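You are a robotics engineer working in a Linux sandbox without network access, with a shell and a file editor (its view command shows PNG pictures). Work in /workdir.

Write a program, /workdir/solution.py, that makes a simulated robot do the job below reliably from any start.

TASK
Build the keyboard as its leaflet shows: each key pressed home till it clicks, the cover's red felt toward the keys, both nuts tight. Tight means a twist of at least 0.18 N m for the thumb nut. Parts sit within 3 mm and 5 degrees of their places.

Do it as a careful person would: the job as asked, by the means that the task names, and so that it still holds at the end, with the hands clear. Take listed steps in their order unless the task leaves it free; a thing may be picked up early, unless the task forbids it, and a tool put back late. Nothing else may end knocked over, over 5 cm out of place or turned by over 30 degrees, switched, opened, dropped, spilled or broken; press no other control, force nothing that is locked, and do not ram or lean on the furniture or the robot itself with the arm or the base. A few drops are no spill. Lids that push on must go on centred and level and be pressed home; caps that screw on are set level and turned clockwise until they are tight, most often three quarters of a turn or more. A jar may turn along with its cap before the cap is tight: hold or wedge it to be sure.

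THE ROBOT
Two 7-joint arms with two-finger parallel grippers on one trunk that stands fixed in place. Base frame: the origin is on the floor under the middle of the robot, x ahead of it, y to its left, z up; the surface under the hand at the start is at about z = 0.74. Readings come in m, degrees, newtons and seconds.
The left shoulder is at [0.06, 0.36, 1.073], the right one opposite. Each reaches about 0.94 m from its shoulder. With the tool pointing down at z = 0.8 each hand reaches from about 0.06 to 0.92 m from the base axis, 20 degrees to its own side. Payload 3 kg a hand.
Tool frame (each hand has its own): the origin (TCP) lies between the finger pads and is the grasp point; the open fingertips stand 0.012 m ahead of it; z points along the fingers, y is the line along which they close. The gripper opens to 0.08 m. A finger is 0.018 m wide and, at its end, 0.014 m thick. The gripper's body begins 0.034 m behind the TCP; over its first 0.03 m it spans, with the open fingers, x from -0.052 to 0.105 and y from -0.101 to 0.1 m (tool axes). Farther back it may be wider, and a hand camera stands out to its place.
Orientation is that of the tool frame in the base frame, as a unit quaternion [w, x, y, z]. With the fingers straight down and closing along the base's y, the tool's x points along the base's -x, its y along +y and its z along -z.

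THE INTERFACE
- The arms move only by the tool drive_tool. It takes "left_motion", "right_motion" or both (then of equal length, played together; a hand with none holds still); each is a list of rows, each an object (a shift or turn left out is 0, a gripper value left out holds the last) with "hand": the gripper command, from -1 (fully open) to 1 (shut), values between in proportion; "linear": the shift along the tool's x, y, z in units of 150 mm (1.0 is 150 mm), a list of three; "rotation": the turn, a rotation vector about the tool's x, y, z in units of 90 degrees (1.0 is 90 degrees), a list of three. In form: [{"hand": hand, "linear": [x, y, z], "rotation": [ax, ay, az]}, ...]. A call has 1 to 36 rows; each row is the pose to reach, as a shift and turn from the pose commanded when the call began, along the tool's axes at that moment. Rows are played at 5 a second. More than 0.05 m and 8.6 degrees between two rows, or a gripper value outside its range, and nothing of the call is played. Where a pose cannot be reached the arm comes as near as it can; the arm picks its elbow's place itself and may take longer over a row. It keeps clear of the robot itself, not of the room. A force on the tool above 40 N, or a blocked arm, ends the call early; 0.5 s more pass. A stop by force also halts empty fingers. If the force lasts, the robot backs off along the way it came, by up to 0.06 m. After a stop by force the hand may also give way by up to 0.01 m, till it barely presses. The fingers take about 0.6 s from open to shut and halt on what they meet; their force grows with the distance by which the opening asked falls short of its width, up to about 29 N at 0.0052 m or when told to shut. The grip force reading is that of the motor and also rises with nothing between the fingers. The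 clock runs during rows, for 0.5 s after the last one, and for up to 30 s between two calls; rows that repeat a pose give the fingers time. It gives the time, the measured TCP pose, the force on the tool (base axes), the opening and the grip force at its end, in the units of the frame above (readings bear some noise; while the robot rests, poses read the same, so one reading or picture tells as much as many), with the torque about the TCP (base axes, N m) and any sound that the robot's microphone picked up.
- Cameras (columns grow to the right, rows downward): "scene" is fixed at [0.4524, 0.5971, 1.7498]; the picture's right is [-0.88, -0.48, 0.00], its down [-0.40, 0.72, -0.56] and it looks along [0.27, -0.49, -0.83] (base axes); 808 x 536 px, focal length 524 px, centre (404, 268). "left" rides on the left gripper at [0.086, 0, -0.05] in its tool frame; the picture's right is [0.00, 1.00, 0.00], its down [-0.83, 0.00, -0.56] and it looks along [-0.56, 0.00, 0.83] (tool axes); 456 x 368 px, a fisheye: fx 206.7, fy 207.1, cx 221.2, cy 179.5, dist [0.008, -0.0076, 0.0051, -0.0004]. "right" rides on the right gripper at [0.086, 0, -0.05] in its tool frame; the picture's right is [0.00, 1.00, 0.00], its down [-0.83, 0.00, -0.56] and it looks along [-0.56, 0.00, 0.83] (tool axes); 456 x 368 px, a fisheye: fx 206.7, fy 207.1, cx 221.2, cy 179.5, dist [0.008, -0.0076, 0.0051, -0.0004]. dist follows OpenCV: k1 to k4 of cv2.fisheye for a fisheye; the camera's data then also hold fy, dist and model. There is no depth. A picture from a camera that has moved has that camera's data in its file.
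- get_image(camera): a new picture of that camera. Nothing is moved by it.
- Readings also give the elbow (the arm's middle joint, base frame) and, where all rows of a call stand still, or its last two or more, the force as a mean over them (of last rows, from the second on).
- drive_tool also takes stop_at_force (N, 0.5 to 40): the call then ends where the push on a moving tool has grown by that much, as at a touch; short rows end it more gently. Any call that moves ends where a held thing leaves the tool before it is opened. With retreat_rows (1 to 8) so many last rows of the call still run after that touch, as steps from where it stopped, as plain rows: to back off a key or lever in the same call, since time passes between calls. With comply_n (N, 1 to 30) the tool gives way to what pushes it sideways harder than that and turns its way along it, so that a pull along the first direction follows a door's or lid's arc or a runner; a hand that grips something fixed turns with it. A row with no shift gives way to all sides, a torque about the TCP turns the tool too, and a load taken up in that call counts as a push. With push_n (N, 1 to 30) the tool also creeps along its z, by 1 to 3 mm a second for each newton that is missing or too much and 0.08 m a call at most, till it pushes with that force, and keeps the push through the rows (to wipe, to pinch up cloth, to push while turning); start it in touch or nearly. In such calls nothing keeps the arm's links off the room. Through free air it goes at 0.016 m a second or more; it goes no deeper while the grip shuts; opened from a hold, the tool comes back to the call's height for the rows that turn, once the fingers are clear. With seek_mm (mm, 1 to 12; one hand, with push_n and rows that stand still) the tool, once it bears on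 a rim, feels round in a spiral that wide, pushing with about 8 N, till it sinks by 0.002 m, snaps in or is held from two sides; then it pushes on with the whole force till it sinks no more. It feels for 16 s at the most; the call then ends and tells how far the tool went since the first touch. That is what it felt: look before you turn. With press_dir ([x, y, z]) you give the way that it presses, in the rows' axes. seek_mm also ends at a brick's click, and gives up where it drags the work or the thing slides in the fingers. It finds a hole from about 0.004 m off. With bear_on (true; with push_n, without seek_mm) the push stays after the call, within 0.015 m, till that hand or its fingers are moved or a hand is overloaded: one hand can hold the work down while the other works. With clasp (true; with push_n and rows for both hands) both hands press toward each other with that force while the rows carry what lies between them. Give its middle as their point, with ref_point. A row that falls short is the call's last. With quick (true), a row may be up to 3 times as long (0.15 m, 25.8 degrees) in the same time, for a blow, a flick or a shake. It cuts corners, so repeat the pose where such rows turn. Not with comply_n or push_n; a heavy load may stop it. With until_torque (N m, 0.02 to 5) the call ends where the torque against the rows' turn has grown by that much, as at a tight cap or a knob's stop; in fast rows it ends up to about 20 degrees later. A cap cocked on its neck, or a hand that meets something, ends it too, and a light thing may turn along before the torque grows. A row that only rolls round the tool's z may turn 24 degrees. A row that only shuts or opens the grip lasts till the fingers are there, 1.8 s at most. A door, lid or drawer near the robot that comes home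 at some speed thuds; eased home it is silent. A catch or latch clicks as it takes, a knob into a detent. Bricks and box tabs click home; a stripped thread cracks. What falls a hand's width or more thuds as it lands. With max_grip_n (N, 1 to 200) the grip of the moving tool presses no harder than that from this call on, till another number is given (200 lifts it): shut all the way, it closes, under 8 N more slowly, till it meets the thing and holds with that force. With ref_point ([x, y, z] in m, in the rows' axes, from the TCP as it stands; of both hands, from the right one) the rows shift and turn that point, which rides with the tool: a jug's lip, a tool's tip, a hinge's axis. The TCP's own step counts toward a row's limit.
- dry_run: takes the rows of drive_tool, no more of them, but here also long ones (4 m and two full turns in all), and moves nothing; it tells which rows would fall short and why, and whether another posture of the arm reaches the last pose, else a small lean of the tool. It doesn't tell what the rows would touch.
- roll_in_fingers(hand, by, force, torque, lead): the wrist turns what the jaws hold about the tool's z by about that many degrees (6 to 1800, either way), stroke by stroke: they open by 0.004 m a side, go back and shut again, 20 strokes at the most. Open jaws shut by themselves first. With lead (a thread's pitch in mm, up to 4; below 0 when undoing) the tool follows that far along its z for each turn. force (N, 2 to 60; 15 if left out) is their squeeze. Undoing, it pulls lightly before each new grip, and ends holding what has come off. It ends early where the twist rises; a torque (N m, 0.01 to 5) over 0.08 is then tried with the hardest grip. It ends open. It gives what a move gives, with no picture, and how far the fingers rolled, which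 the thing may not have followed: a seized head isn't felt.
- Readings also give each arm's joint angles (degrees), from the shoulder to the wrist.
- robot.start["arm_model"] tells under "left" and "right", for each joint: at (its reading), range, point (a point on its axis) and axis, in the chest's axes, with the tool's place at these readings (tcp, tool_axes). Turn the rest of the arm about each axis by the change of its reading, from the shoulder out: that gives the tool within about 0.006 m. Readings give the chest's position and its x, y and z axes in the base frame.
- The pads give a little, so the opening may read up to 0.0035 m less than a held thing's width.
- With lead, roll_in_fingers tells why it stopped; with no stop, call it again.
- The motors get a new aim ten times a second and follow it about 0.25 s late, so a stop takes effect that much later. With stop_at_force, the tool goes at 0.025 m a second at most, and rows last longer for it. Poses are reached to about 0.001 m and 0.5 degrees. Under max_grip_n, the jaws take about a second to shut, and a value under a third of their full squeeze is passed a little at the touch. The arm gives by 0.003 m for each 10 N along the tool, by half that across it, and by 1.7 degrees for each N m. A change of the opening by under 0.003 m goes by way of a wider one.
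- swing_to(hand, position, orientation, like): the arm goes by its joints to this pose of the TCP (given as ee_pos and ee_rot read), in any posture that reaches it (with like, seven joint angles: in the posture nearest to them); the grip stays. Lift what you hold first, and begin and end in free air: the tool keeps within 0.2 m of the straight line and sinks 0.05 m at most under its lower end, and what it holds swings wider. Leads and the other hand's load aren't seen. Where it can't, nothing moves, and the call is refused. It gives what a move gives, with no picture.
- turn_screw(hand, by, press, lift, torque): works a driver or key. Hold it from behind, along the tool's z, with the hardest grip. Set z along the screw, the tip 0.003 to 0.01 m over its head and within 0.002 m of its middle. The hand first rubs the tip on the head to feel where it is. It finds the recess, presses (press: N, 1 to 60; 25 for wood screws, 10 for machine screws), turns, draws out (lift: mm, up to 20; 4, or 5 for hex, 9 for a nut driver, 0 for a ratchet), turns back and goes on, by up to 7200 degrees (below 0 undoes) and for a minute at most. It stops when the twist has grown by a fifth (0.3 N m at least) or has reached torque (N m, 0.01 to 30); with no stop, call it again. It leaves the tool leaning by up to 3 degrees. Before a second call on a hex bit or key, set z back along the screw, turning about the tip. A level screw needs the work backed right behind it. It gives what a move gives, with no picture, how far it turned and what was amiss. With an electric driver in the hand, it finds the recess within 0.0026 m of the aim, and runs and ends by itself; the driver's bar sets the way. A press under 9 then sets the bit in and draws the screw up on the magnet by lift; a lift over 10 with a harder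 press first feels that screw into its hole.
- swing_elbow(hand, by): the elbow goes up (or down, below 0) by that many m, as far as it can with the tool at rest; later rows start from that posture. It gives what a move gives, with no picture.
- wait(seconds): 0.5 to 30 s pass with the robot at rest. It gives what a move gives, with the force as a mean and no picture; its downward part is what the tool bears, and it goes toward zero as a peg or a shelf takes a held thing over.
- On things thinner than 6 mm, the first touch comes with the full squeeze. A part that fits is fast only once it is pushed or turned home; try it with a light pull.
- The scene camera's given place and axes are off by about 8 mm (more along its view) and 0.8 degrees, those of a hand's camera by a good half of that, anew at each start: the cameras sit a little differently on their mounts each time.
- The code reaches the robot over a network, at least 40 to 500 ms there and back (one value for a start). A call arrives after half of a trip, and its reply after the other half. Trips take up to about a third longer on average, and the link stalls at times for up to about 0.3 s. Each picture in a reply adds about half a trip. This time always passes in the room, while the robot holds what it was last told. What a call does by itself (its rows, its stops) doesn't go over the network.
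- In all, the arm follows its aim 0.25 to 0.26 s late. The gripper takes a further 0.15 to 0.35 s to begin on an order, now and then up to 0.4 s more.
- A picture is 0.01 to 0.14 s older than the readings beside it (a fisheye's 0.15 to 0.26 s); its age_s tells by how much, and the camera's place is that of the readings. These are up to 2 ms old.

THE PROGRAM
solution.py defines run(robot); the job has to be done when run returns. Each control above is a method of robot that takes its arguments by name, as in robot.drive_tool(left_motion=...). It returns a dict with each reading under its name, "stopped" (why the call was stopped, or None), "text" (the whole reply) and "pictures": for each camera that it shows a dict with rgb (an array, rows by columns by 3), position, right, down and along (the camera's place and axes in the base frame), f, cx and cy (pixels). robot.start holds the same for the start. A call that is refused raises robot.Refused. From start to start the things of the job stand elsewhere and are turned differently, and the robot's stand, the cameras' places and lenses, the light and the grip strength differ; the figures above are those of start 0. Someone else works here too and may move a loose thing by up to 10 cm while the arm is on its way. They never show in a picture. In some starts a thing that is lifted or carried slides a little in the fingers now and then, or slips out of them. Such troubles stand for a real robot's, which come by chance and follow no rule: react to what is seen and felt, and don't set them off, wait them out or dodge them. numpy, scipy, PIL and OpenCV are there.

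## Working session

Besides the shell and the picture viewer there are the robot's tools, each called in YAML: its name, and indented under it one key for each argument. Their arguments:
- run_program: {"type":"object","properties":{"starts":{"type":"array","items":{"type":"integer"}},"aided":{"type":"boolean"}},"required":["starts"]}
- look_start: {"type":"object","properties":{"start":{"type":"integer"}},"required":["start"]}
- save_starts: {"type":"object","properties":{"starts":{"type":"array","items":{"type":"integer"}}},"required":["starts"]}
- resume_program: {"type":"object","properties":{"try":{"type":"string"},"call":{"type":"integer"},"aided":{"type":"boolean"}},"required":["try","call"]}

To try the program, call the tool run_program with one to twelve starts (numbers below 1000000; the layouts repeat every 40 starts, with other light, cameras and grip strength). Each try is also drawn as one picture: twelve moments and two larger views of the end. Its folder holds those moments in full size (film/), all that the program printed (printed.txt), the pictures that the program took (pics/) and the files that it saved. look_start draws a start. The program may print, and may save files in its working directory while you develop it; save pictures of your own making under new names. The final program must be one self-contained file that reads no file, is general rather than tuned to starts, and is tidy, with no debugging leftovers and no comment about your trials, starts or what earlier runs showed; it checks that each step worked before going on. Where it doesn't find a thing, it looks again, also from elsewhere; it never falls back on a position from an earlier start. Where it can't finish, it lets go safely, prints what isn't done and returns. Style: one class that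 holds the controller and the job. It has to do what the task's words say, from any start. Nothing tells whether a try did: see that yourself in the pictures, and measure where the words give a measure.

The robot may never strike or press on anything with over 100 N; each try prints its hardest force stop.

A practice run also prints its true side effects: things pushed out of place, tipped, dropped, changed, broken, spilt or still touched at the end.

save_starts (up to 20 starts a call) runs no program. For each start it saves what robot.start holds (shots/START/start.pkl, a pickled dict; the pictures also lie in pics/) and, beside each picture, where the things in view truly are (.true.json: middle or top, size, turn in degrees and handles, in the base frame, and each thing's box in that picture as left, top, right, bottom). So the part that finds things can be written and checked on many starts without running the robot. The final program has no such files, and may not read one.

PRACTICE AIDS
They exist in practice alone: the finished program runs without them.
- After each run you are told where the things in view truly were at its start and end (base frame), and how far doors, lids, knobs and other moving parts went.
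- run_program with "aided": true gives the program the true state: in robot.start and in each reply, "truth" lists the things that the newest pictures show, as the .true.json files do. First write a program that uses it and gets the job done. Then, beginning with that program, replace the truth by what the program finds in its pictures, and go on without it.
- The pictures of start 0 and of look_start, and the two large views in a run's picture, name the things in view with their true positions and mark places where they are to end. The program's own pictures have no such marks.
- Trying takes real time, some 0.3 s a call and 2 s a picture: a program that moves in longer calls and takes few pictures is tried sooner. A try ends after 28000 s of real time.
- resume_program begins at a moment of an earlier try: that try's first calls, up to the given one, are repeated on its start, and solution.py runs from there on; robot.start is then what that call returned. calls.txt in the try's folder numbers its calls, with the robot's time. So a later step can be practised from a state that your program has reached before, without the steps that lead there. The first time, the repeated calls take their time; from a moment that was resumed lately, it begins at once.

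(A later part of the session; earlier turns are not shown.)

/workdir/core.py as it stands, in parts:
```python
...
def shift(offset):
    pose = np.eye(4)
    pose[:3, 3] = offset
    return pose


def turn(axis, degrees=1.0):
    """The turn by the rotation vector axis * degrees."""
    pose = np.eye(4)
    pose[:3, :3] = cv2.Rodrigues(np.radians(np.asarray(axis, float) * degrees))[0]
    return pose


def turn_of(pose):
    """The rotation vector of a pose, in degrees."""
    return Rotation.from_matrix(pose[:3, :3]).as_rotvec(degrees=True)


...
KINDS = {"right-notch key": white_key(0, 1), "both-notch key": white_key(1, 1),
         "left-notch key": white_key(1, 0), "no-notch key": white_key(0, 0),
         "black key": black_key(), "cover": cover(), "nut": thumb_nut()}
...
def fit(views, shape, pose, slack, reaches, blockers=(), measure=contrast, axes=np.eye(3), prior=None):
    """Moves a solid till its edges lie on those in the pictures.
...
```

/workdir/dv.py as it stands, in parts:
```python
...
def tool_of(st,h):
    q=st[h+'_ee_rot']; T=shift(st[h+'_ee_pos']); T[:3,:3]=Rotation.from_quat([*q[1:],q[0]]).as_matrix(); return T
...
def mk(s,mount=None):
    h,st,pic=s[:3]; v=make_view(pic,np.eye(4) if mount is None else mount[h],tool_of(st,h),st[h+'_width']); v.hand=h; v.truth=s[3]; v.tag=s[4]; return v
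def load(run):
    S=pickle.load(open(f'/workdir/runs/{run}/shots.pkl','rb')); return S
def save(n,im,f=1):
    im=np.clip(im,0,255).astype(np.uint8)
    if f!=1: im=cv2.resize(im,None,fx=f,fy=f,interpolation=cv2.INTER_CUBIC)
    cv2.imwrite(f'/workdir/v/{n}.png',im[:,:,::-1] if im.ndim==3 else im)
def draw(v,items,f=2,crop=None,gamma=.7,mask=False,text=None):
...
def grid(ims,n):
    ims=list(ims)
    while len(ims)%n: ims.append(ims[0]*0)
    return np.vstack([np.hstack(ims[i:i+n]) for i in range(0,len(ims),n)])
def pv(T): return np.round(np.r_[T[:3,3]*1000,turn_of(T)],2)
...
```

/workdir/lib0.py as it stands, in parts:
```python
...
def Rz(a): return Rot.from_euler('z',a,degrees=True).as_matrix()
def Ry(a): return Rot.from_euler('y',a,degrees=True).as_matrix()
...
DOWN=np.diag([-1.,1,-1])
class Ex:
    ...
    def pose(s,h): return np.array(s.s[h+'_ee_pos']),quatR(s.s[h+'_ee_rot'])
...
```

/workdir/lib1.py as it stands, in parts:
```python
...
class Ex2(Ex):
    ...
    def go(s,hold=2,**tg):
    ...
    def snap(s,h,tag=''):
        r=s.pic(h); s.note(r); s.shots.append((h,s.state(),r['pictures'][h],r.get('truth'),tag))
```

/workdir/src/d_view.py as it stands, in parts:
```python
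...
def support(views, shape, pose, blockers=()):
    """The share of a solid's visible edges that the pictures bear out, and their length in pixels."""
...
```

View /workdir/start0/pics/000_scene.png

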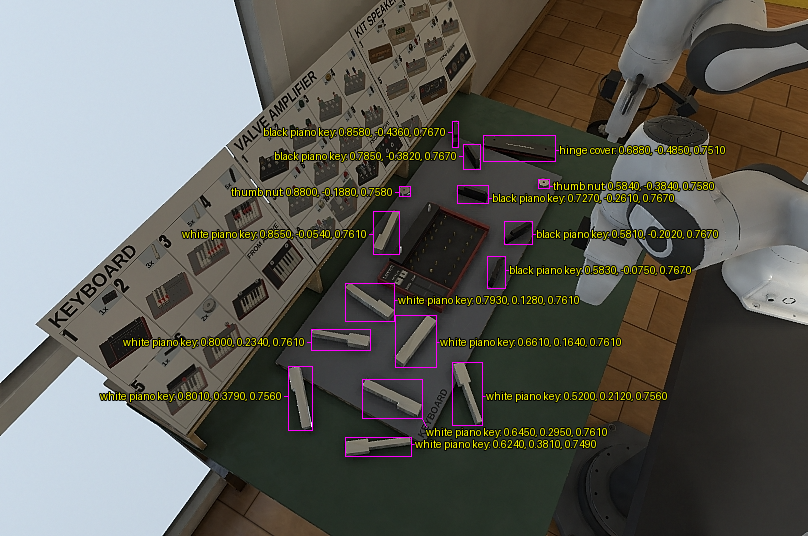

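View /workdir/v/a.png

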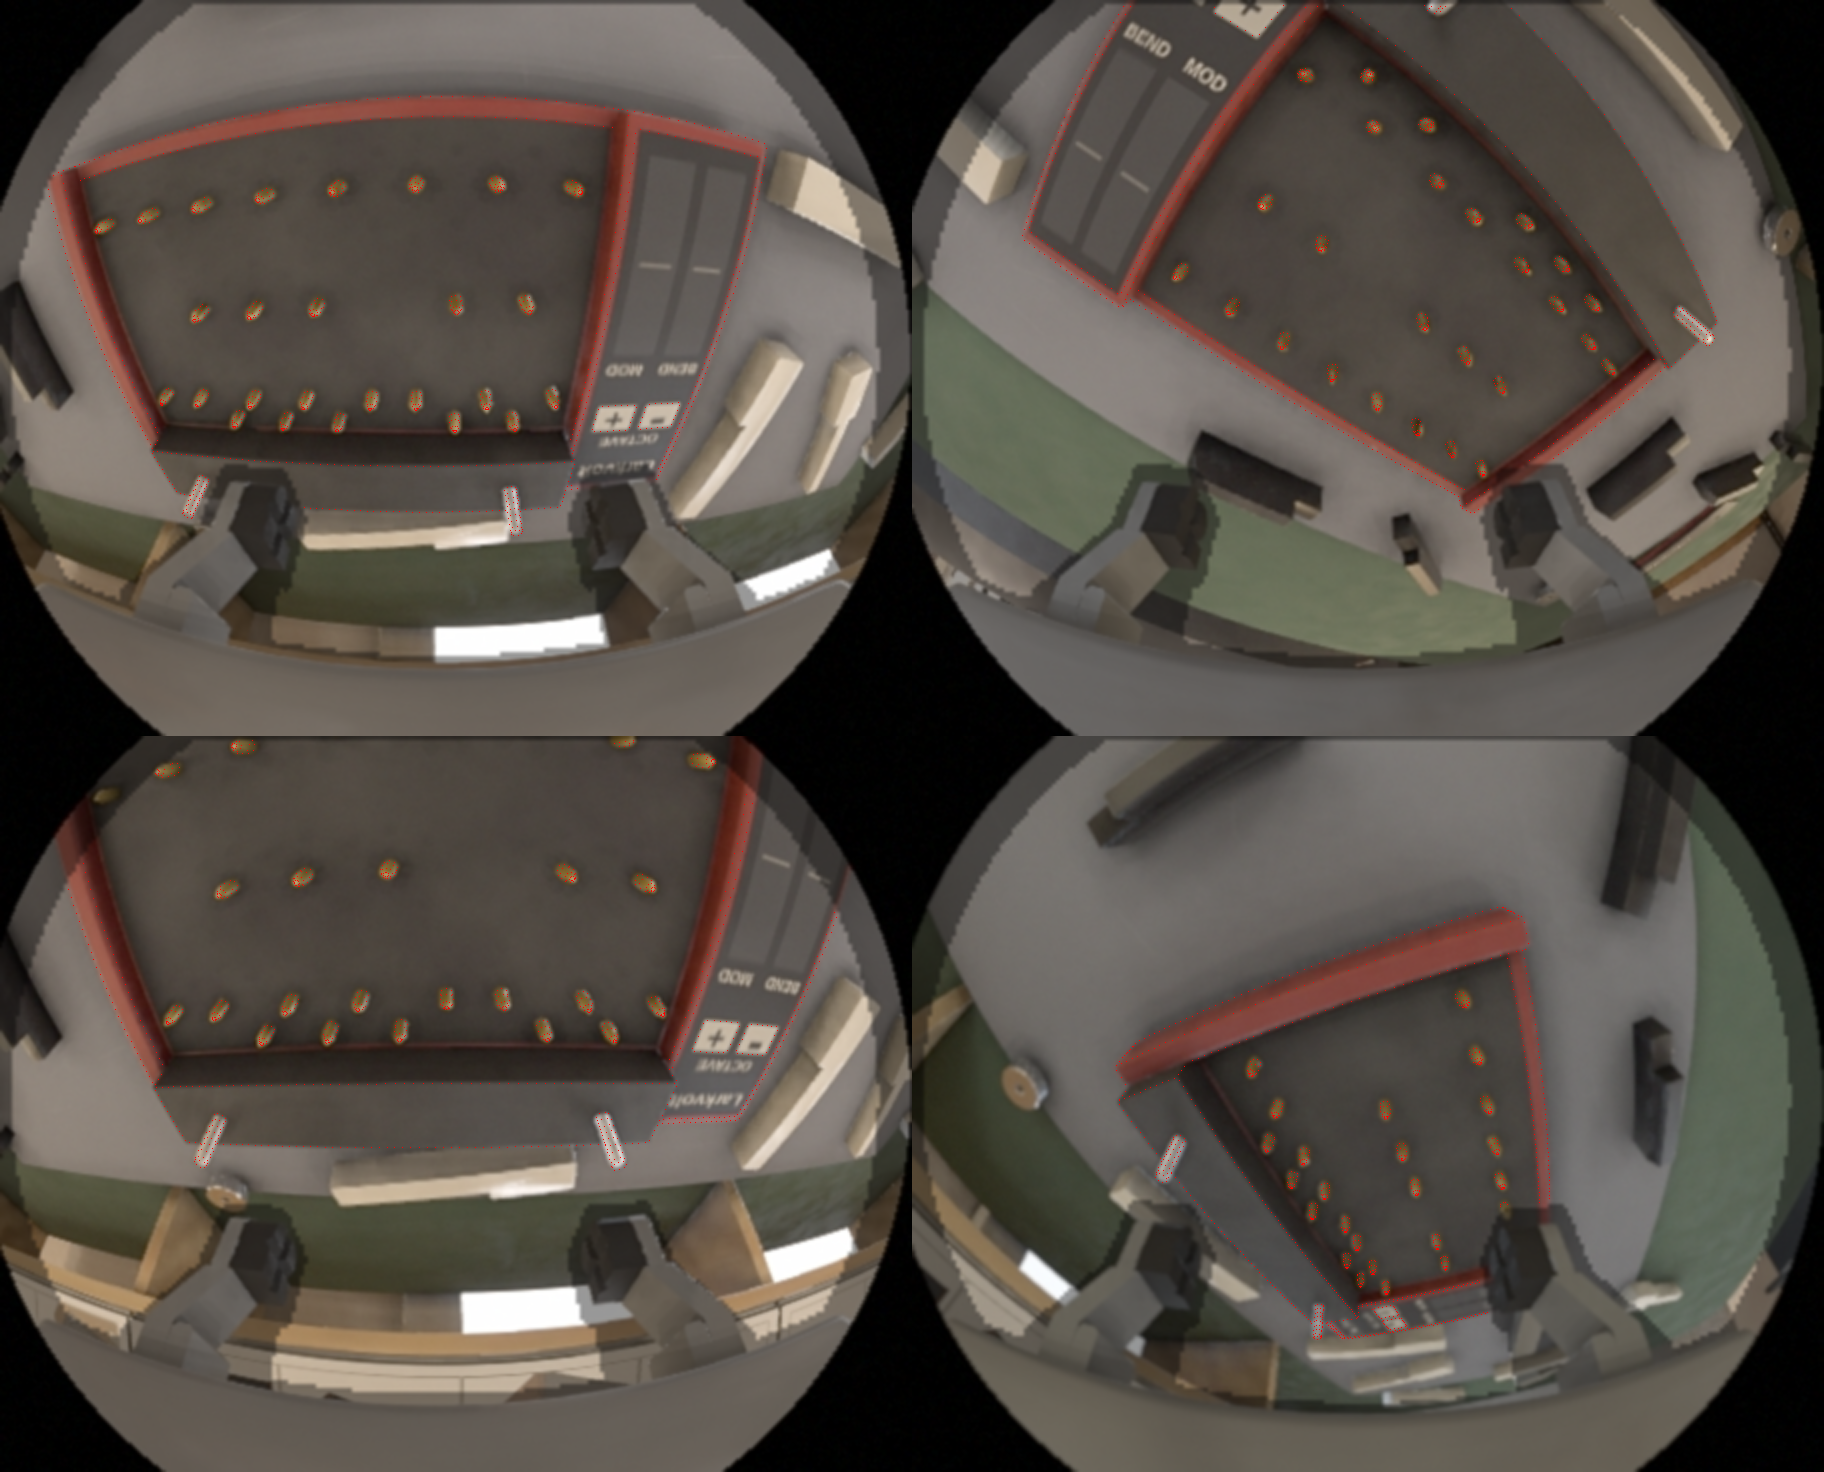

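```bash
cd /workdir && cat > t10.py <<'E'
from dv import *
for r in ['004_start0','006_start0','007_start0','008_start0','010_start0']:
    S=load(r); print(r,[(i,s[0][0],s[4]) for i,s in enumerate(S)])
for n in (2,4,13,18,28,35):
    S,T=load(f'005_start{n}'); print(n,len(S),[(s[0][0]+s[4][:3]) for s in S])
S=load('004_start0')
ims=[draw(mk(s,M0),[],f=1.3) for s in S[37:46]]
save('a',grid(ims,3))
E
python t10.py
```

```text
004_start0 [(0, 'l', 'base'), (1, 'l', 'base'), (2, 'l', 'base'), (3, 'l', 'base'), (4, 'l', 'base'), (5, 'l', 'base'), (6, 'l', 'base'), (7, 'l', 'base'), (8, 'l', 'base'), (9, 'l', 'base'), (10, 'l', 'leaflet'), (11, 'l', 'leaflet'), (12, 'l', 'leaflet'), (13, 'l', 'keys'), (14, 'l', 'keys'), (15, 'l', 'keys'), (16, 'l', 'keys'), (17, 'l', 'keys'), (18, 'l', 'keys'), (19, 'l', 'keys'), (20, 'l', 'keys'), (21, 'l', 'pre'), (22, 'l', 'pre'), (23, 'l', 'held'), (24, 'l', 'held'), (25, 'l', 'held'), (26, 'r', 'under'), (27, 'r', 'under'), (28, 'r', 'under'), (29, 'r', 'base'), (30, 'r', 'base'), (31, 'r', 'base'), (32, 'r', 'base'), (33, 'r', 'base'), (34, 'r', 'base'), (35, 'r', 'base'), (36, 'r', 'base'), (37, 'r', 'parts'), (38, 'r', 'parts'), (39, 'r', 'parts'), (40, 'r', 'parts'), (41, 'r', 'parts'), (42, 'r', 'parts'), (43, 'r', 'parts'), (44, 'r', 'parts'), (45, 'r', 'parts')]
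006_start0 [(0, 'l', 'start'), (1, 'r', 'start'), (2, 'l', 'over'), (3, 'l', 'down'), (4, 'l', 'open'), (5, 'l', 'after'), (6, 'l', 'over'), (7, 'l', 'down'), (8, 'l', 'open'), (9, 'l', 'after'), (10, 'l', 'over'), (11, 'l', 'down'), (12, 'l', 'open'), (13, 'l', 'after')]
007_start0 [(0, 'l', 'start'), (1, 'r', 'over'), (2, 'r', 'down'), (3, 'r', 'after'), (4, 'r', 'cover'), (5, 'r', 'held'), (6, 'r', 'over'), (7, 'r', 'down')]
008_start0 [(0, 'r', 'start'), (1, 'r', 'cover'), (2, 'r', 'held'), (3, 'r', 'over'), (4, 'r', 'down'), (5, 'r', 'roll'), (6, 'r', 'roll'), (7, 'r', 'roll'), (8, 'r', 'roll')]
010_start0 [(0, 'l', 'start'), (1, 'r', 'start'), (2, 'r', ''), (3, 'r', ''), (4, 'r', ''), (5, 'r', ''), (6, 'r', ''), (7, 'r', ''), (8, 'r', ''), (9, 'r', ''), (10, 'r', ''), (11, 'r', ''), (12, 'r', '')]Traceback (most recent call last):
  File "/workdir/t10.py", line 5, in <module>
    S,T=load(f'005_start{n}'); print(n,len(S),[(s[0][0]+s[4][:3]) for s in S])
                                                ~~~~~~~^~~~~~~~~
TypeError: can only concatenate str (not "tuple") to str
```

View /workdir/v/a.png

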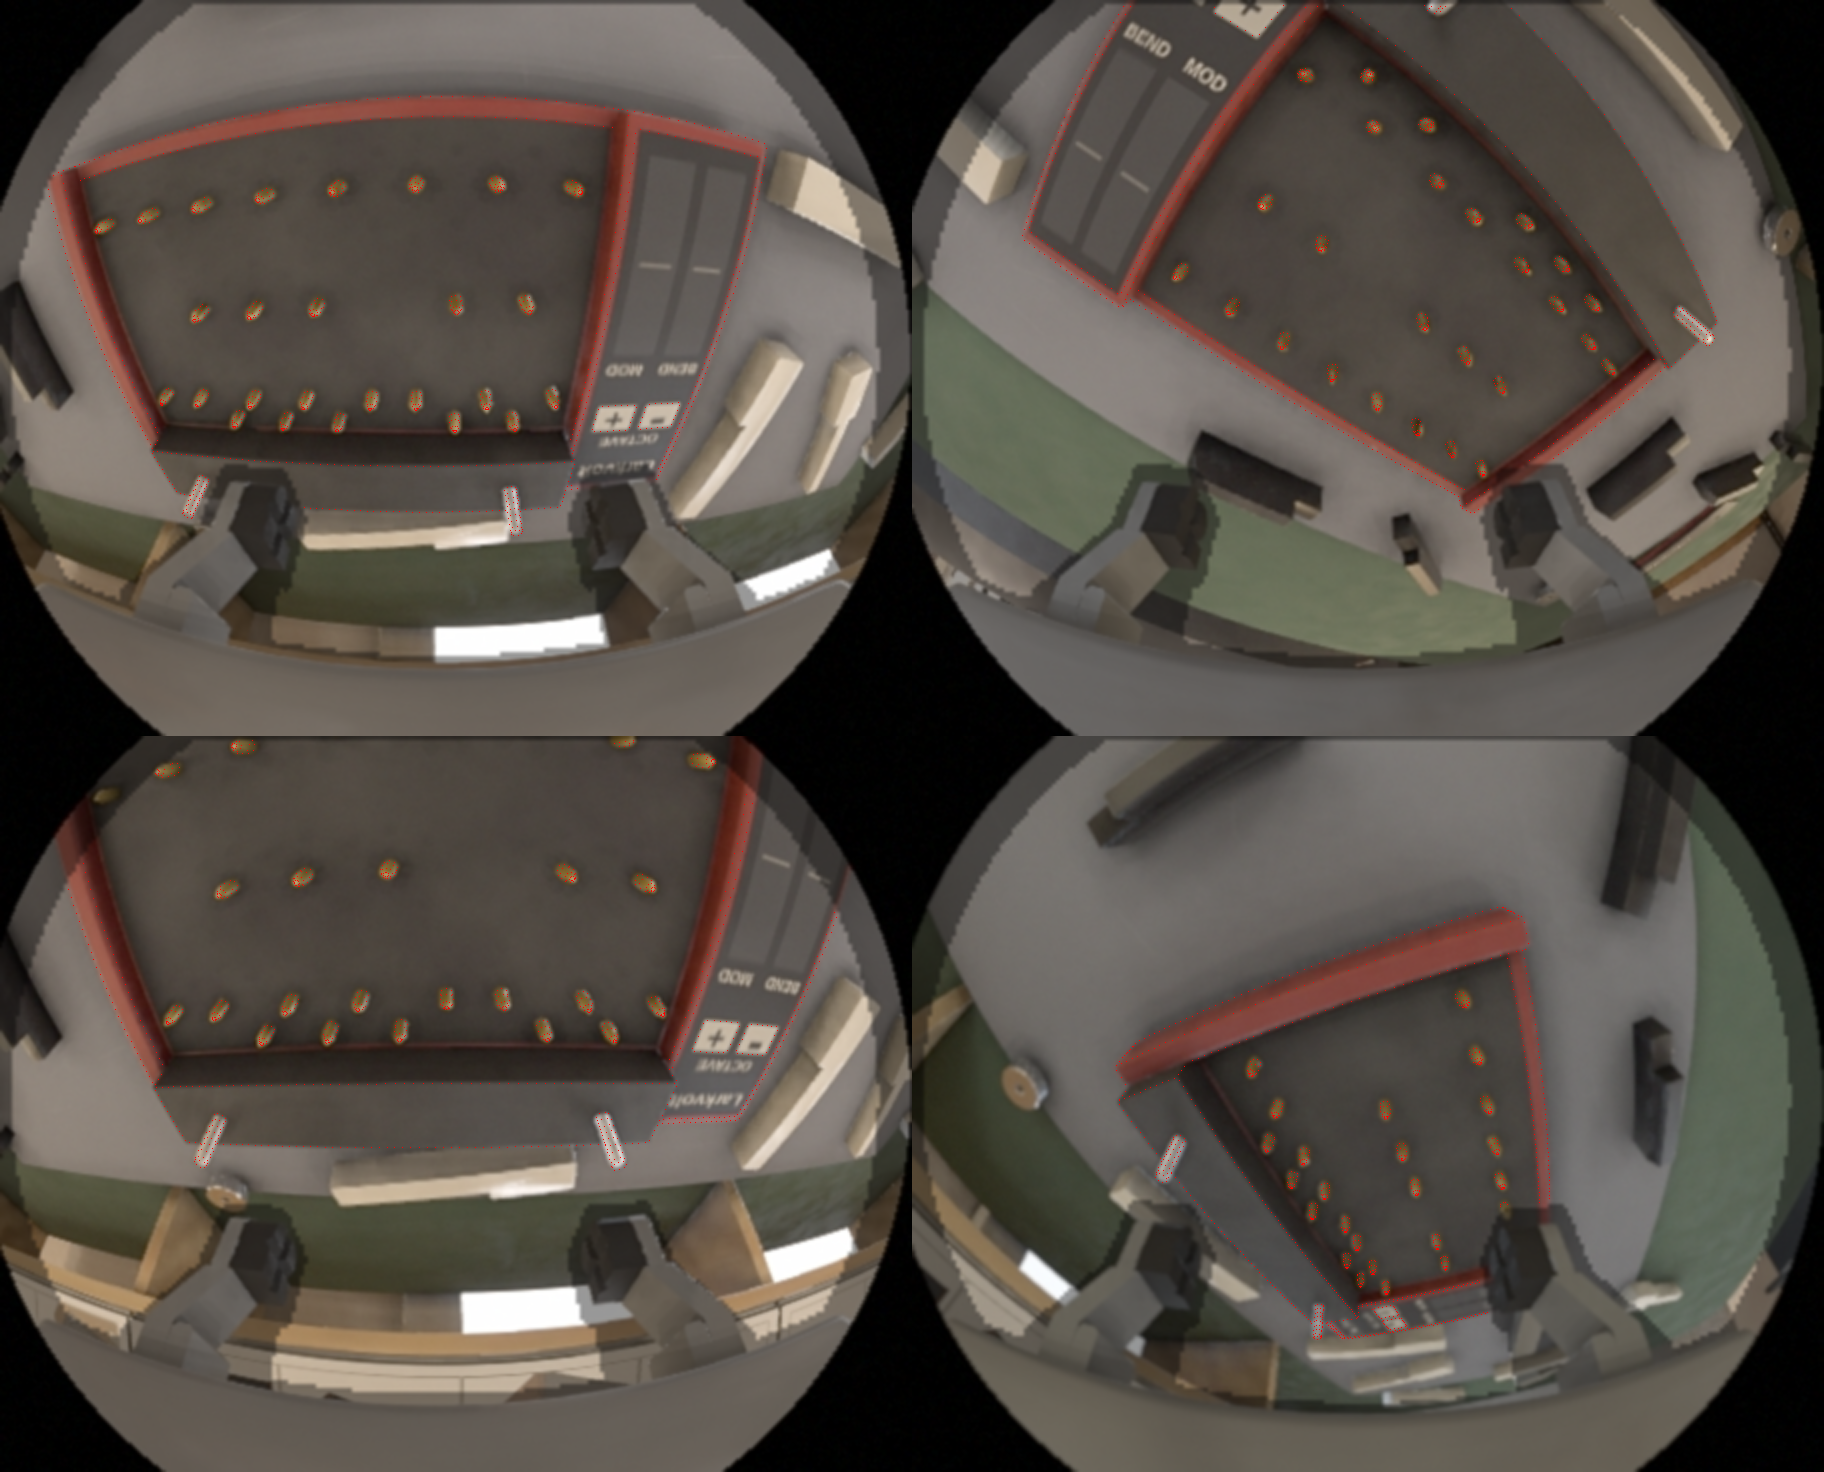

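```bash
cd /workdir && cat >> dv.py <<'E'
def tpose(t):
    return shift(t['centre'])@turn(Z,t['yaw']+90)
E
cat > t10.py <<'E'
from dv import *
S,T=load(f'005_start2'); print(len(S),[(s[0][0],s[4]) for s in S]); print(T[:3] if isinstance(T,list) else list(T.items())[:3])
S=load('004_start0')
V=[mk(s,M0) for s in S[37:46]]
def near(v,name):
    c=[t for t in v.truth if name in t['name']]
    return min(c,key=lambda t:np.linalg.norm(np.array(t['centre'])-v.tool[:3,3]))
ims=[]
for k,(name,kind) in enumerate([('black','black key'),('cover','cover'),('nut','nut')]):
    vs=V[3*k:3*k+3]; t=near(vs[0],name); print(t)
    P=tpose(t); sh=KINDS[kind].shape
    P=fit(vs,sh,P,(3,3,3,8,8,3),(6,4,3,2,1.5)); print(pv(P),support(vs,sh,P))
    for v in vs: ims.append(draw(v,[(sh,P)],f=[4,2,8][k],crop=(P[:3,3],[60,120,30][k]),gamma=.6))
save('a',grid(ims,3))
E
python t10.py
```

```text
30 [('l', 'start'), ('r', 'start'), ('l', 'survey'), ('r', 'survey'), ('l', 'survey'), ('r', 'survey'), ('l', 'survey'), ('r', 'survey'), ('l', 'survey'), ('r', 'survey'), ('l', 'case'), ('l', 'case'), ('l', ('part', {'name': 'white piano key', 'centre': [0.479, 0.184, 0.75], 'size': [0.022, 0.12, 0.018], 'yaw': 95.0, 'tilt': 90, 'foot_top_z': [0.734, 0.766]})), ('l', ('part', {'name': 'white piano key', 'centre': [0.479, 0.184, 0.75], 'size': [0.022, 0.12, 0.018], 'yaw': 95.0, 'tilt': 90, 'foot_top_z': [0.734, 0.766]})), ('l', ('part', {'name': 'white piano key', 'centre': [0.747, 0.321, 0.75], 'size': [0.022, 0.12, 0.018], 'yaw': -5.0, 'tilt': 90, 'foot_top_z': [0.734, 0.766]})), ('l', ('part', {'name': 'white piano key', 'centre': [0.747, 0.321, 0.75], 'size': [0.022, 0.12, 0.018], 'yaw': -5.0, 'tilt': 90, 'foot_top_z': [0.734, 0.766]})), ('l', ('part', {'name': 'white piano key', 'centre': [0.623, 0.159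, 0.761], 'size': [0.022, 0.12, 0.018], 'yaw': -138.0, 'tilt': 0, 'foot_top_z': [0.752, 0.77]})), ('l', ('part', {'name': 'white piano key', 'centre': [0.623, 0.159, 0.761], 'size': [0.022, 0.12, 0.018], 'yaw': -138.0, 'tilt': 0, 'foot_top_z': [0.752, 0.77]})), ('r', 'case'), ('r', 'case'), ('r', ('part', {'name': 'black piano key', 'centre': [0.76, -0.28, 0.767], 'size': [0.012, 0.077, 0.03], 'yaw': -93.0, 'tilt': 0, 'foot_top_z': [0.752, 0.781]})), ('r', ('part', {'name': 'black piano key', 'centre': [0.76, -0.28, 0.767], 'size': [0.012, 0.077, 0.03], 'yaw': -93.0, 'tilt': 0, 'foot_top_z': [0.752, 0.781]})), ('r', ('part', {'name': 'black piano key', 'centre': [0.501, -0.138, 0.767], 'size': [0.012, 0.077, 0.03], 'yaw': 116.0, 'tilt': 0, 'foot_top_z': [0.752, 0.781]})), ('r', ('part', {'name': 'black piano key', 'centre': [0.501, -0.138, 0.767], 'size': [0.012, 0.077, 0.03], 'yaw': 116.0, 'tilt': 0, 'foot_top_z': [0.752, 0.781]})), ('r', ('part', {'name': 'black piano key', 'centre': [0.574, -0.426, 0.767], 'size': [0.012, 0.077, 0.03], 'yaw': 93.0, 'tilt': 0, 'foot_top_z': [0.752, 0.781]})), ('r', ('part', {'name': 'black piano key', 'centre': [0.574, -0.426, 0.767], 'size': [0.012, 0.077, 0.03], 'yaw': 93.0, 'tilt': 0, 'foot_top_z': [0.752, 0.781]})), ('r', ('part', {'name': 'black piano key', 'centre': [0.787, -0.51, 0.746], 'size': [0.012, 0.077, 0.03], 'yaw': -91.0, 'tilt': 90, 'foot_top_z': [0.74, 0.752]})), ('r', ('part', {'name': 'black piano key', 'centre': [0.787, -0.51, 0.746], 'size': [0.012, 0.077, 0.03], 'yaw': -91.0, 'tilt': 90, 'foot_top_z': [0.74, 0.752]})), ('r', ('part', {'name': 'thumb nut', 'centre': [0.543, -0.385, 0.758], 'size': [0.026, 0.026, 0.013], 'yaw': 68.0, 'tilt': 0, 'foot_top_z': [0.752, 0.765]})), ('r', ('part', {'name': 'thumb nut', 'centre':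 [0.543, -0.385, 0.758], 'size': [0.026, 0.026, 0.013], 'yaw': 68.0, 'tilt': 0, 'foot_top_z': [0.752, 0.765]}))]
[{'name': 'hinge cover', 'centre': [0.655, -0.37, 0.757], 'size': [0.191, 0.048, 0.01], 'yaw': -88.0, 'tilt': 0, 'foot_top_z': [0.752, 0.762]}, {'name': 'white piano key', 'centre': [0.526, -0.037, 0.761], 'size': [0.022, 0.12, 0.018], 'yaw': -40.0, 'tilt': 0, 'foot_top_z': [0.752, 0.77]}, {'name': 'white piano key', 'centre': [0.479, 0.184, 0.75], 'size': [0.022, 0.12, 0.018], 'yaw': 95.0, 'tilt': 90, 'foot_top_z': [0.734, 0.766]}]
{'name': 'black piano key', 'centre': [0.727, -0.261, 0.767], 'size': [0.012, 0.077, 0.03], 'yaw': -85.0, 'tilt': 0, 'foot_top_z': [0.752, 0.781]}
[ 725.95 -259.69  764.55   -0.77   -0.46    4.98] (np.float64(0.4565084121546184), np.float64(1811.207855226875))
{'name': 'hinge cover', 'centre': [0.688, -0.485, 0.751], 'size': [0.191, 0.048, 0.01], 'yaw': -163.0, 'tilt': 7, 'foot_top_z': [0.74, 0.763]}
[ 688.38 -483.72  749.38    5.91    4.37  -72.61] (np.float64(0.4833920840207782), np.float64(2593.2953779491418))
{'name': 'thumb nut', 'centre': [0.584, -0.384, 0.758], 'size': [0.026, 0.026, 0.013], 'yaw': -10.0, 'tilt': 0, 'foot_top_z': [0.752, 0.765]}
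[ 584.   -383.12  757.16   -1.13   -1.02   79.99] (np.float64(0.6994284586917209), np.float64(525.327654040266))
```

View /workdir/v/a.png

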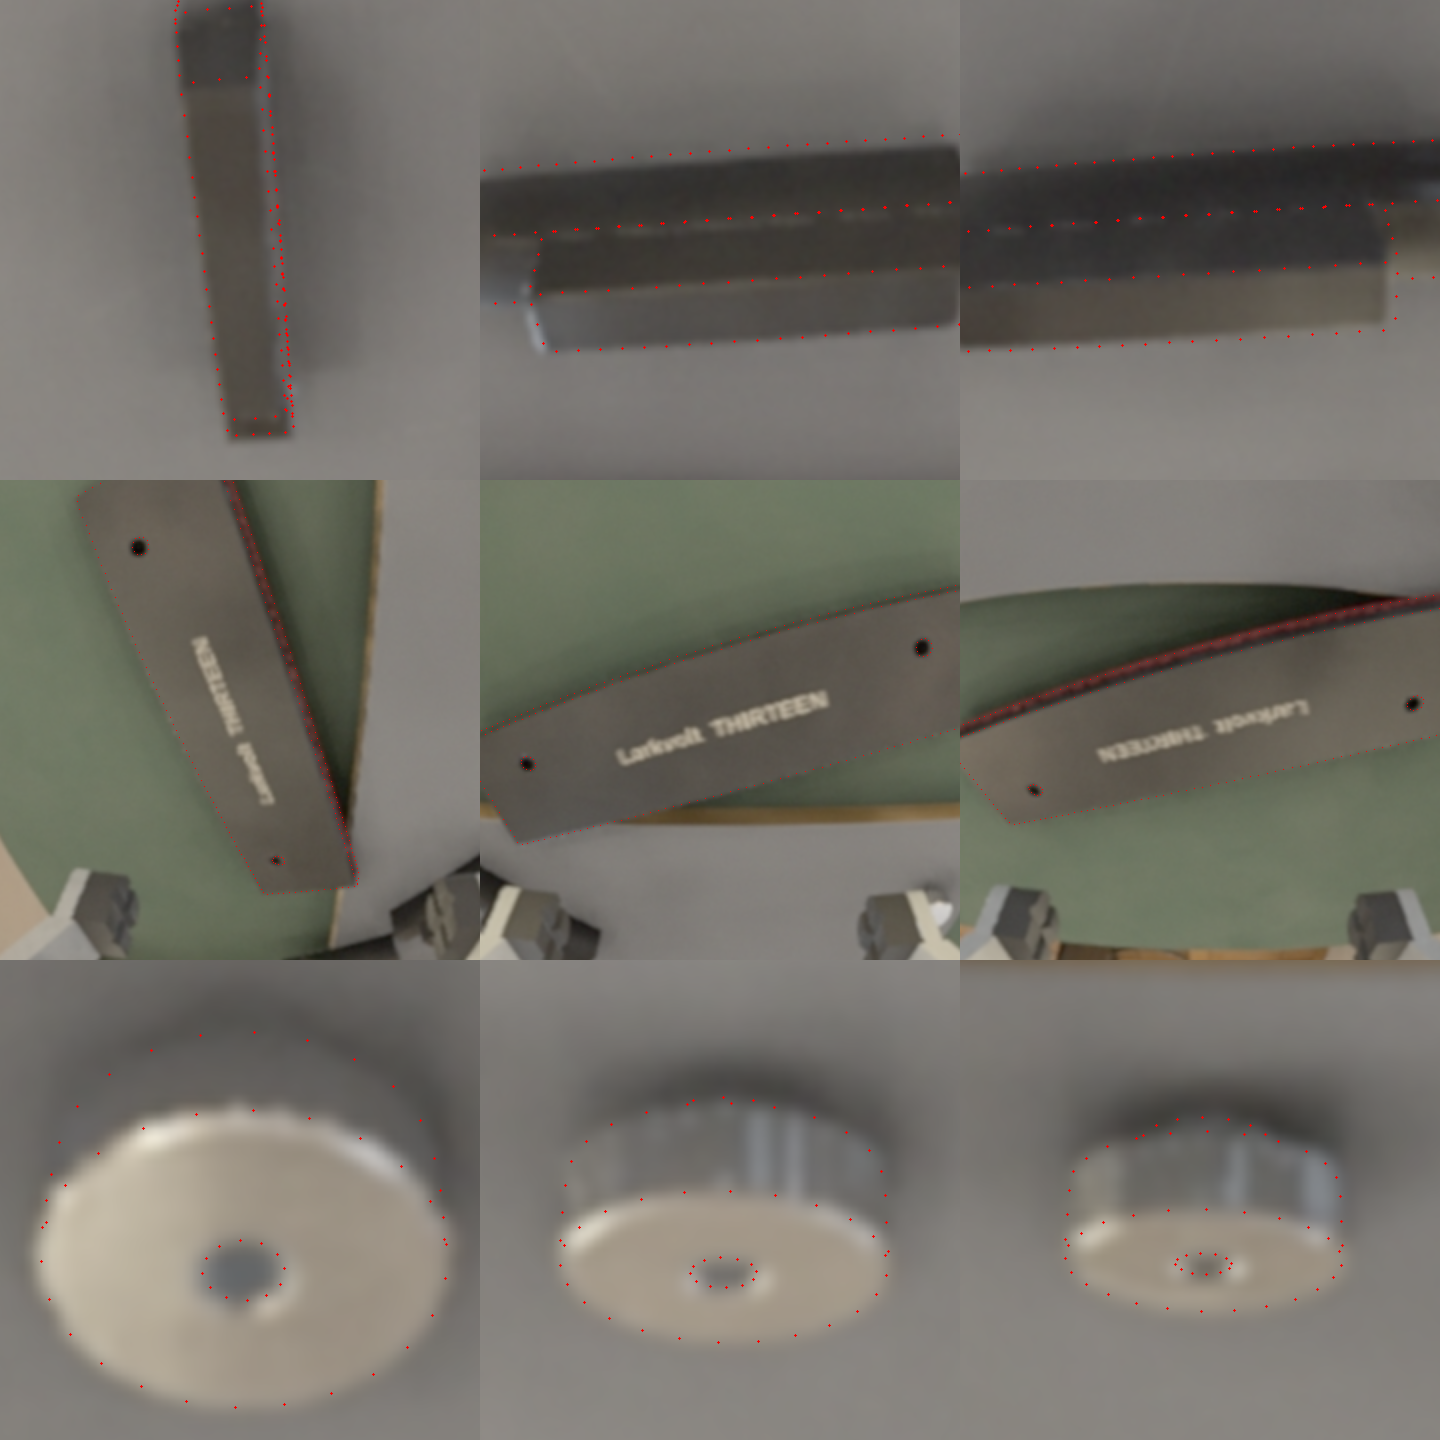

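```bash
cd /workdir && cat > t11.py <<'E'
from dv import *
ims=[]
for n in (2,4,13,18,28,35):
    S,T=load(f'005_start{n}')
    if n==2: print([(s[0][0],np.round(s[1][s[0]+'_ee_pos'],2).tolist(),np.round(turn_of(tool_of(s[1],s[0])@turn(Y,180))).tolist()) for s in S[2:12]])
    for i in (2,6,5,9): ims.append(255*(S[i][2]['rgb']/255.)**.7)
save('a',grid(ims,4),.9)
E
python t11.py
```

```text
[('l', [0.5, 0.18, 0.97], [0.0, -0.0, 0.0]), ('r', [0.5, -0.24, 0.97], [0.0, -0.0, 0.0]), ('l', [0.7, 0.18, 0.97], [0.0, -0.0, 0.0]), ('r', [0.7, -0.24, 0.97], [0.0, -0.0, 0.0]), ('l', [0.72, 0.4, 0.97], [0.0, -0.0, 0.0]), ('r', [0.72, -0.46, 0.97], [0.0, -0.0, 0.0]), ('l', [0.5, 0.4, 0.97], [0.0, -0.0, 0.0]), ('r', [0.5, -0.46, 0.97], [0.0, -0.0, 0.0]), ('l', [0.68, 0.0, 0.9], [0.0, -0.0, 0.0]), ('l', [0.66, 0.04, 0.87], [-0.0, -0.0, -80.0])]
```

View /workdir/v/a.png

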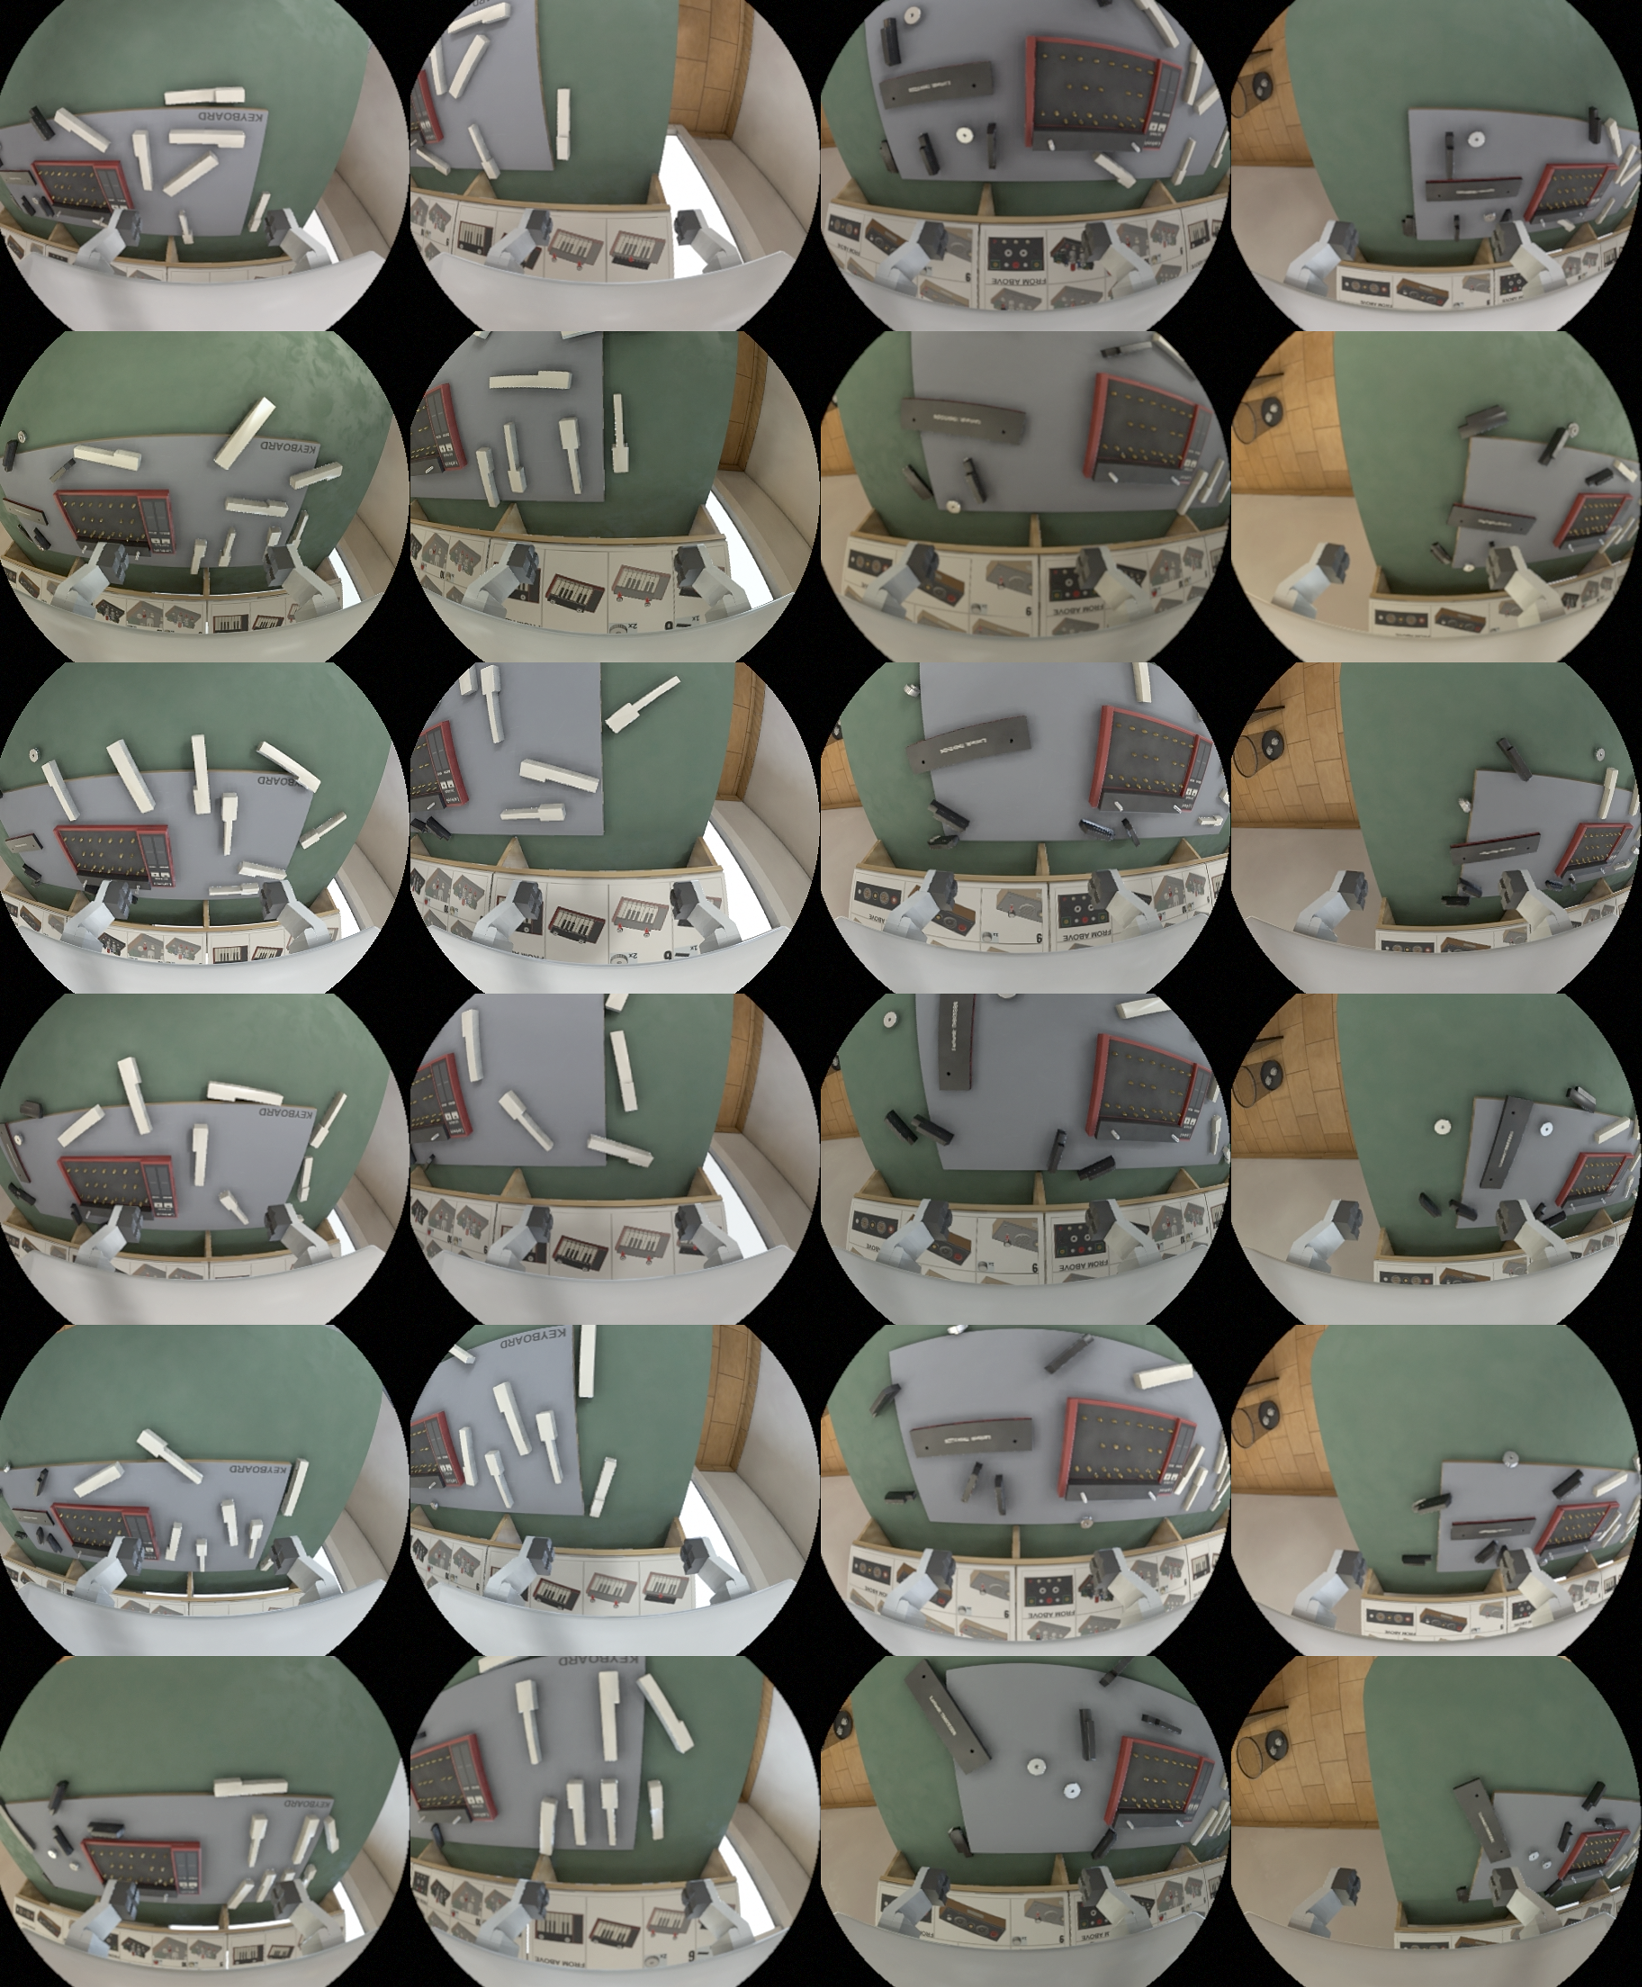

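```bash
cd /workdir && cat > ex6.py <<'E'
def run(robot):
    e=Ex2(robot); log=open('log.txt','w'); h='right'; m='right_motion'
    def call(tag,**kw):
        e.s=robot.drive_tool(**kw); log.write(tag+'\n'+e.s['text']+'\n\n'); log.flush()
        print(tag,e.s[h+'_ee_pos'],e.s[h+'_wrist_force'],(e.s['stopped'] or '')[:50],e.s['time_s'],e.s.get('heard'))
    def rows(d,step):
        p,R=e.pose(h); n=int(np.ceil(np.linalg.norm(d)/step)); v=R.T@np.array(d)/.15
        return [{'linear':list(v*(k+1)/n)} for k in range(n)]
    def near(p):
        e.snap(h); t=min(e.shots[-1][3],key=lambda t:np.linalg.norm(np.array(t['centre'][:2])-p[:2])); print('  ',t['centre'],t['yaw'],t['tilt']); return t
    def goto(p,R): e.go(right=(p,R)); e.go(right=(p,R))
    e.go(left=((0.4,0.5,1.05),DOWN)); call('shut',right_motion=[{'hand':1}])
    t={'centre':[0.855,-0.054,0.761],'yaw':-170}
    for along,d,f,pitch in ((0,[0,-0.03,0],4,25),(0.045,[-0.03,0,0],3,25),(0,[0,-0.04,0],8,25)):
        R=DOWN@Ry(-pitch); ax=Rz(t['yaw']+90)@[1,0,0]; ax=ax*np.sign(-ax[1])
        c=np.array(t['centre'])+ax*along; c[2]=0.770
        p=c-R@[0.009,0,0.0124]
        e.go(right=(p+[-0.04,0,0.1],R)); goto(p+[0,0,0.006],R); near(p)
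        call('touch',**{m:rows([0,0,-0.012],0.001)},stop_at_force=2)
        call('drag',**{m:rows(d,0.003)},push_n=f,press_dir=list(e.pose(h)[1].T@[0,0,-1]))
        call('up',**{m:rows([-0.01,0,0.04],0.02)}); t=near(np.array(t['centre']))
    pickle.dump(e.shots,open('shots.pkl','wb'))
E
cat lib0.py lib1.py ex6.py | sed "s/^            print('go'.*/            pass/" > solution.py
```

```text
(no output)
```

run_program:
  starts: [0]
  aided: true

```text
start 0: the program ran to its end; ended at 39 s after 26 calls; force stops 0; side effects: none; picture: runs/011_start0/film.png
truly, at the start (base frame, m): hinge cover middle [0.688, -0.485, 0.751], turned -163.0 degrees; white piano key middle [0.801, 0.379, 0.756], turned 44.0 degrees; white piano key middle [0.624, 0.381, 0.749], turned 126.0 degrees; white piano key middle [0.645, 0.295, 0.761], turned -87.0 degrees; white piano key middle [0.793, 0.128, 0.761], turned -99.0 degrees; white piano key middle [0.52, 0.212, 0.756], turned 47.0 degrees; white piano key middle [0.8, 0.234, 0.761], turned -72.0 degrees; white piano key middle [0.855, -0.054, 0.761], turned -170.0 degrees; white piano key middle [0.661, 0.164, 0.761], turned 174.0 degrees; black piano key middle [0.785, -0.382, 0.767], turned -130.0 degrees; black piano key middle [0.583, -0.075, 0.767], turned -176.0 degrees; black piano key middle [0.727, -0.261, 0.767], turned -85.0 degrees; black piano key middle [0.581, -0.202, 0.767], turned -27.0 degrees; black piano key middle [0.858, -0.436, 0.767], turned 27.0 degrees; thumb nut middle [0.88, -0.188, 0.758], turned -55.0 degrees; thumb nut middle [0.584, -0.384, 0.758], turned -10.0 degrees
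truly, at the end (base frame, m): hinge cover middle [0.688, -0.485, 0.751], turned -163.0 degrees; white piano key middle [0.801, 0.379, 0.756], turned 44.0 degrees; white piano key middle [0.624, 0.381, 0.749], turned 126.0 degrees; white piano key middle [0.645, 0.295, 0.761], turned -87.0 degrees; white piano key middle [0.793, 0.128, 0.761], turned -99.0 degrees; white piano key middle [0.52, 0.212, 0.756], turned 47.0 degrees; white piano key middle [0.8, 0.234, 0.761], turned -72.0 degrees; white piano key middle [0.856, -0.076, 0.761], turned -172.0 degrees; white piano key middle [0.661, 0.164, 0.761], turned 174.0 degrees; black piano key middle [0.785, -0.382, 0.767], turned -130.0 degrees; black piano key middle [0.583, -0.075, 0.767], turned -176.0 degrees; black piano key middle [0.727, -0.261, 0.767], turned -85.0 degrees; black piano key middle [0.581, -0.202, 0.767], turned -27.0 degrees; black piano key middle [0.858, -0.436, 0.767], turned 27.0 degrees; thumb nut middle [0.88, -0.188, 0.758], turned -55.0 degrees; thumb nut middle [0.584, -0.384, 0.758], turned -10.0 degrees
shut [0.4715, -0.284, 1.0849] [0.1, -0.1, 0.0]  4.2 None
   [0.855, -0.054, 0.761] -170.0 0
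touch [0.8581, -0.0538, 0.7849] [-1.1, 0.3, 0.1] stopped in row 9 (right hand): the force on the to 12.2 None
drag [0.8572, -0.0831, 0.7846] [0.7, 3.7, 3.9]  14.8 None
up [0.8468, -0.0849, 0.8221] [0.0, 0.0, 0.2]  16.1 None
   [0.855, -0.063, 0.761] -171.0 0
   [0.855, -0.063, 0.761] -171.0 0
touch [0.8652, -0.107, 0.7849] [-0.4, 0.8, 0.8] stopped in row 7 (right hand): the force on the to 22.8 None
drag [0.8347, -0.107, 0.7801] [-0.3, -0.3, 0.3]  25.4 None
up [0.8251, -0.1072, 0.8195] [-0.5, 0.2, 0.2]  26.6 None
   [0.856, -0.063, 0.761] -171.0 0
   [0.856, -0.063, 0.761] -171.0 0
touch [0.8596, -0.0636, 0.7848] [-0.3, -0.1, 1.7] stopped in row 9 (right hand): the force on the to 33.6 None
drag [0.8605, -0.1005, 0.7847] [-0.1, 5.5, 7.2]  37.0 None
up [0.8507, -0.1043, 0.8191] [0.3, -0.2, 0.7]  38.3 None
   [0.856, -0.076, 0.761] -172.0 0
```

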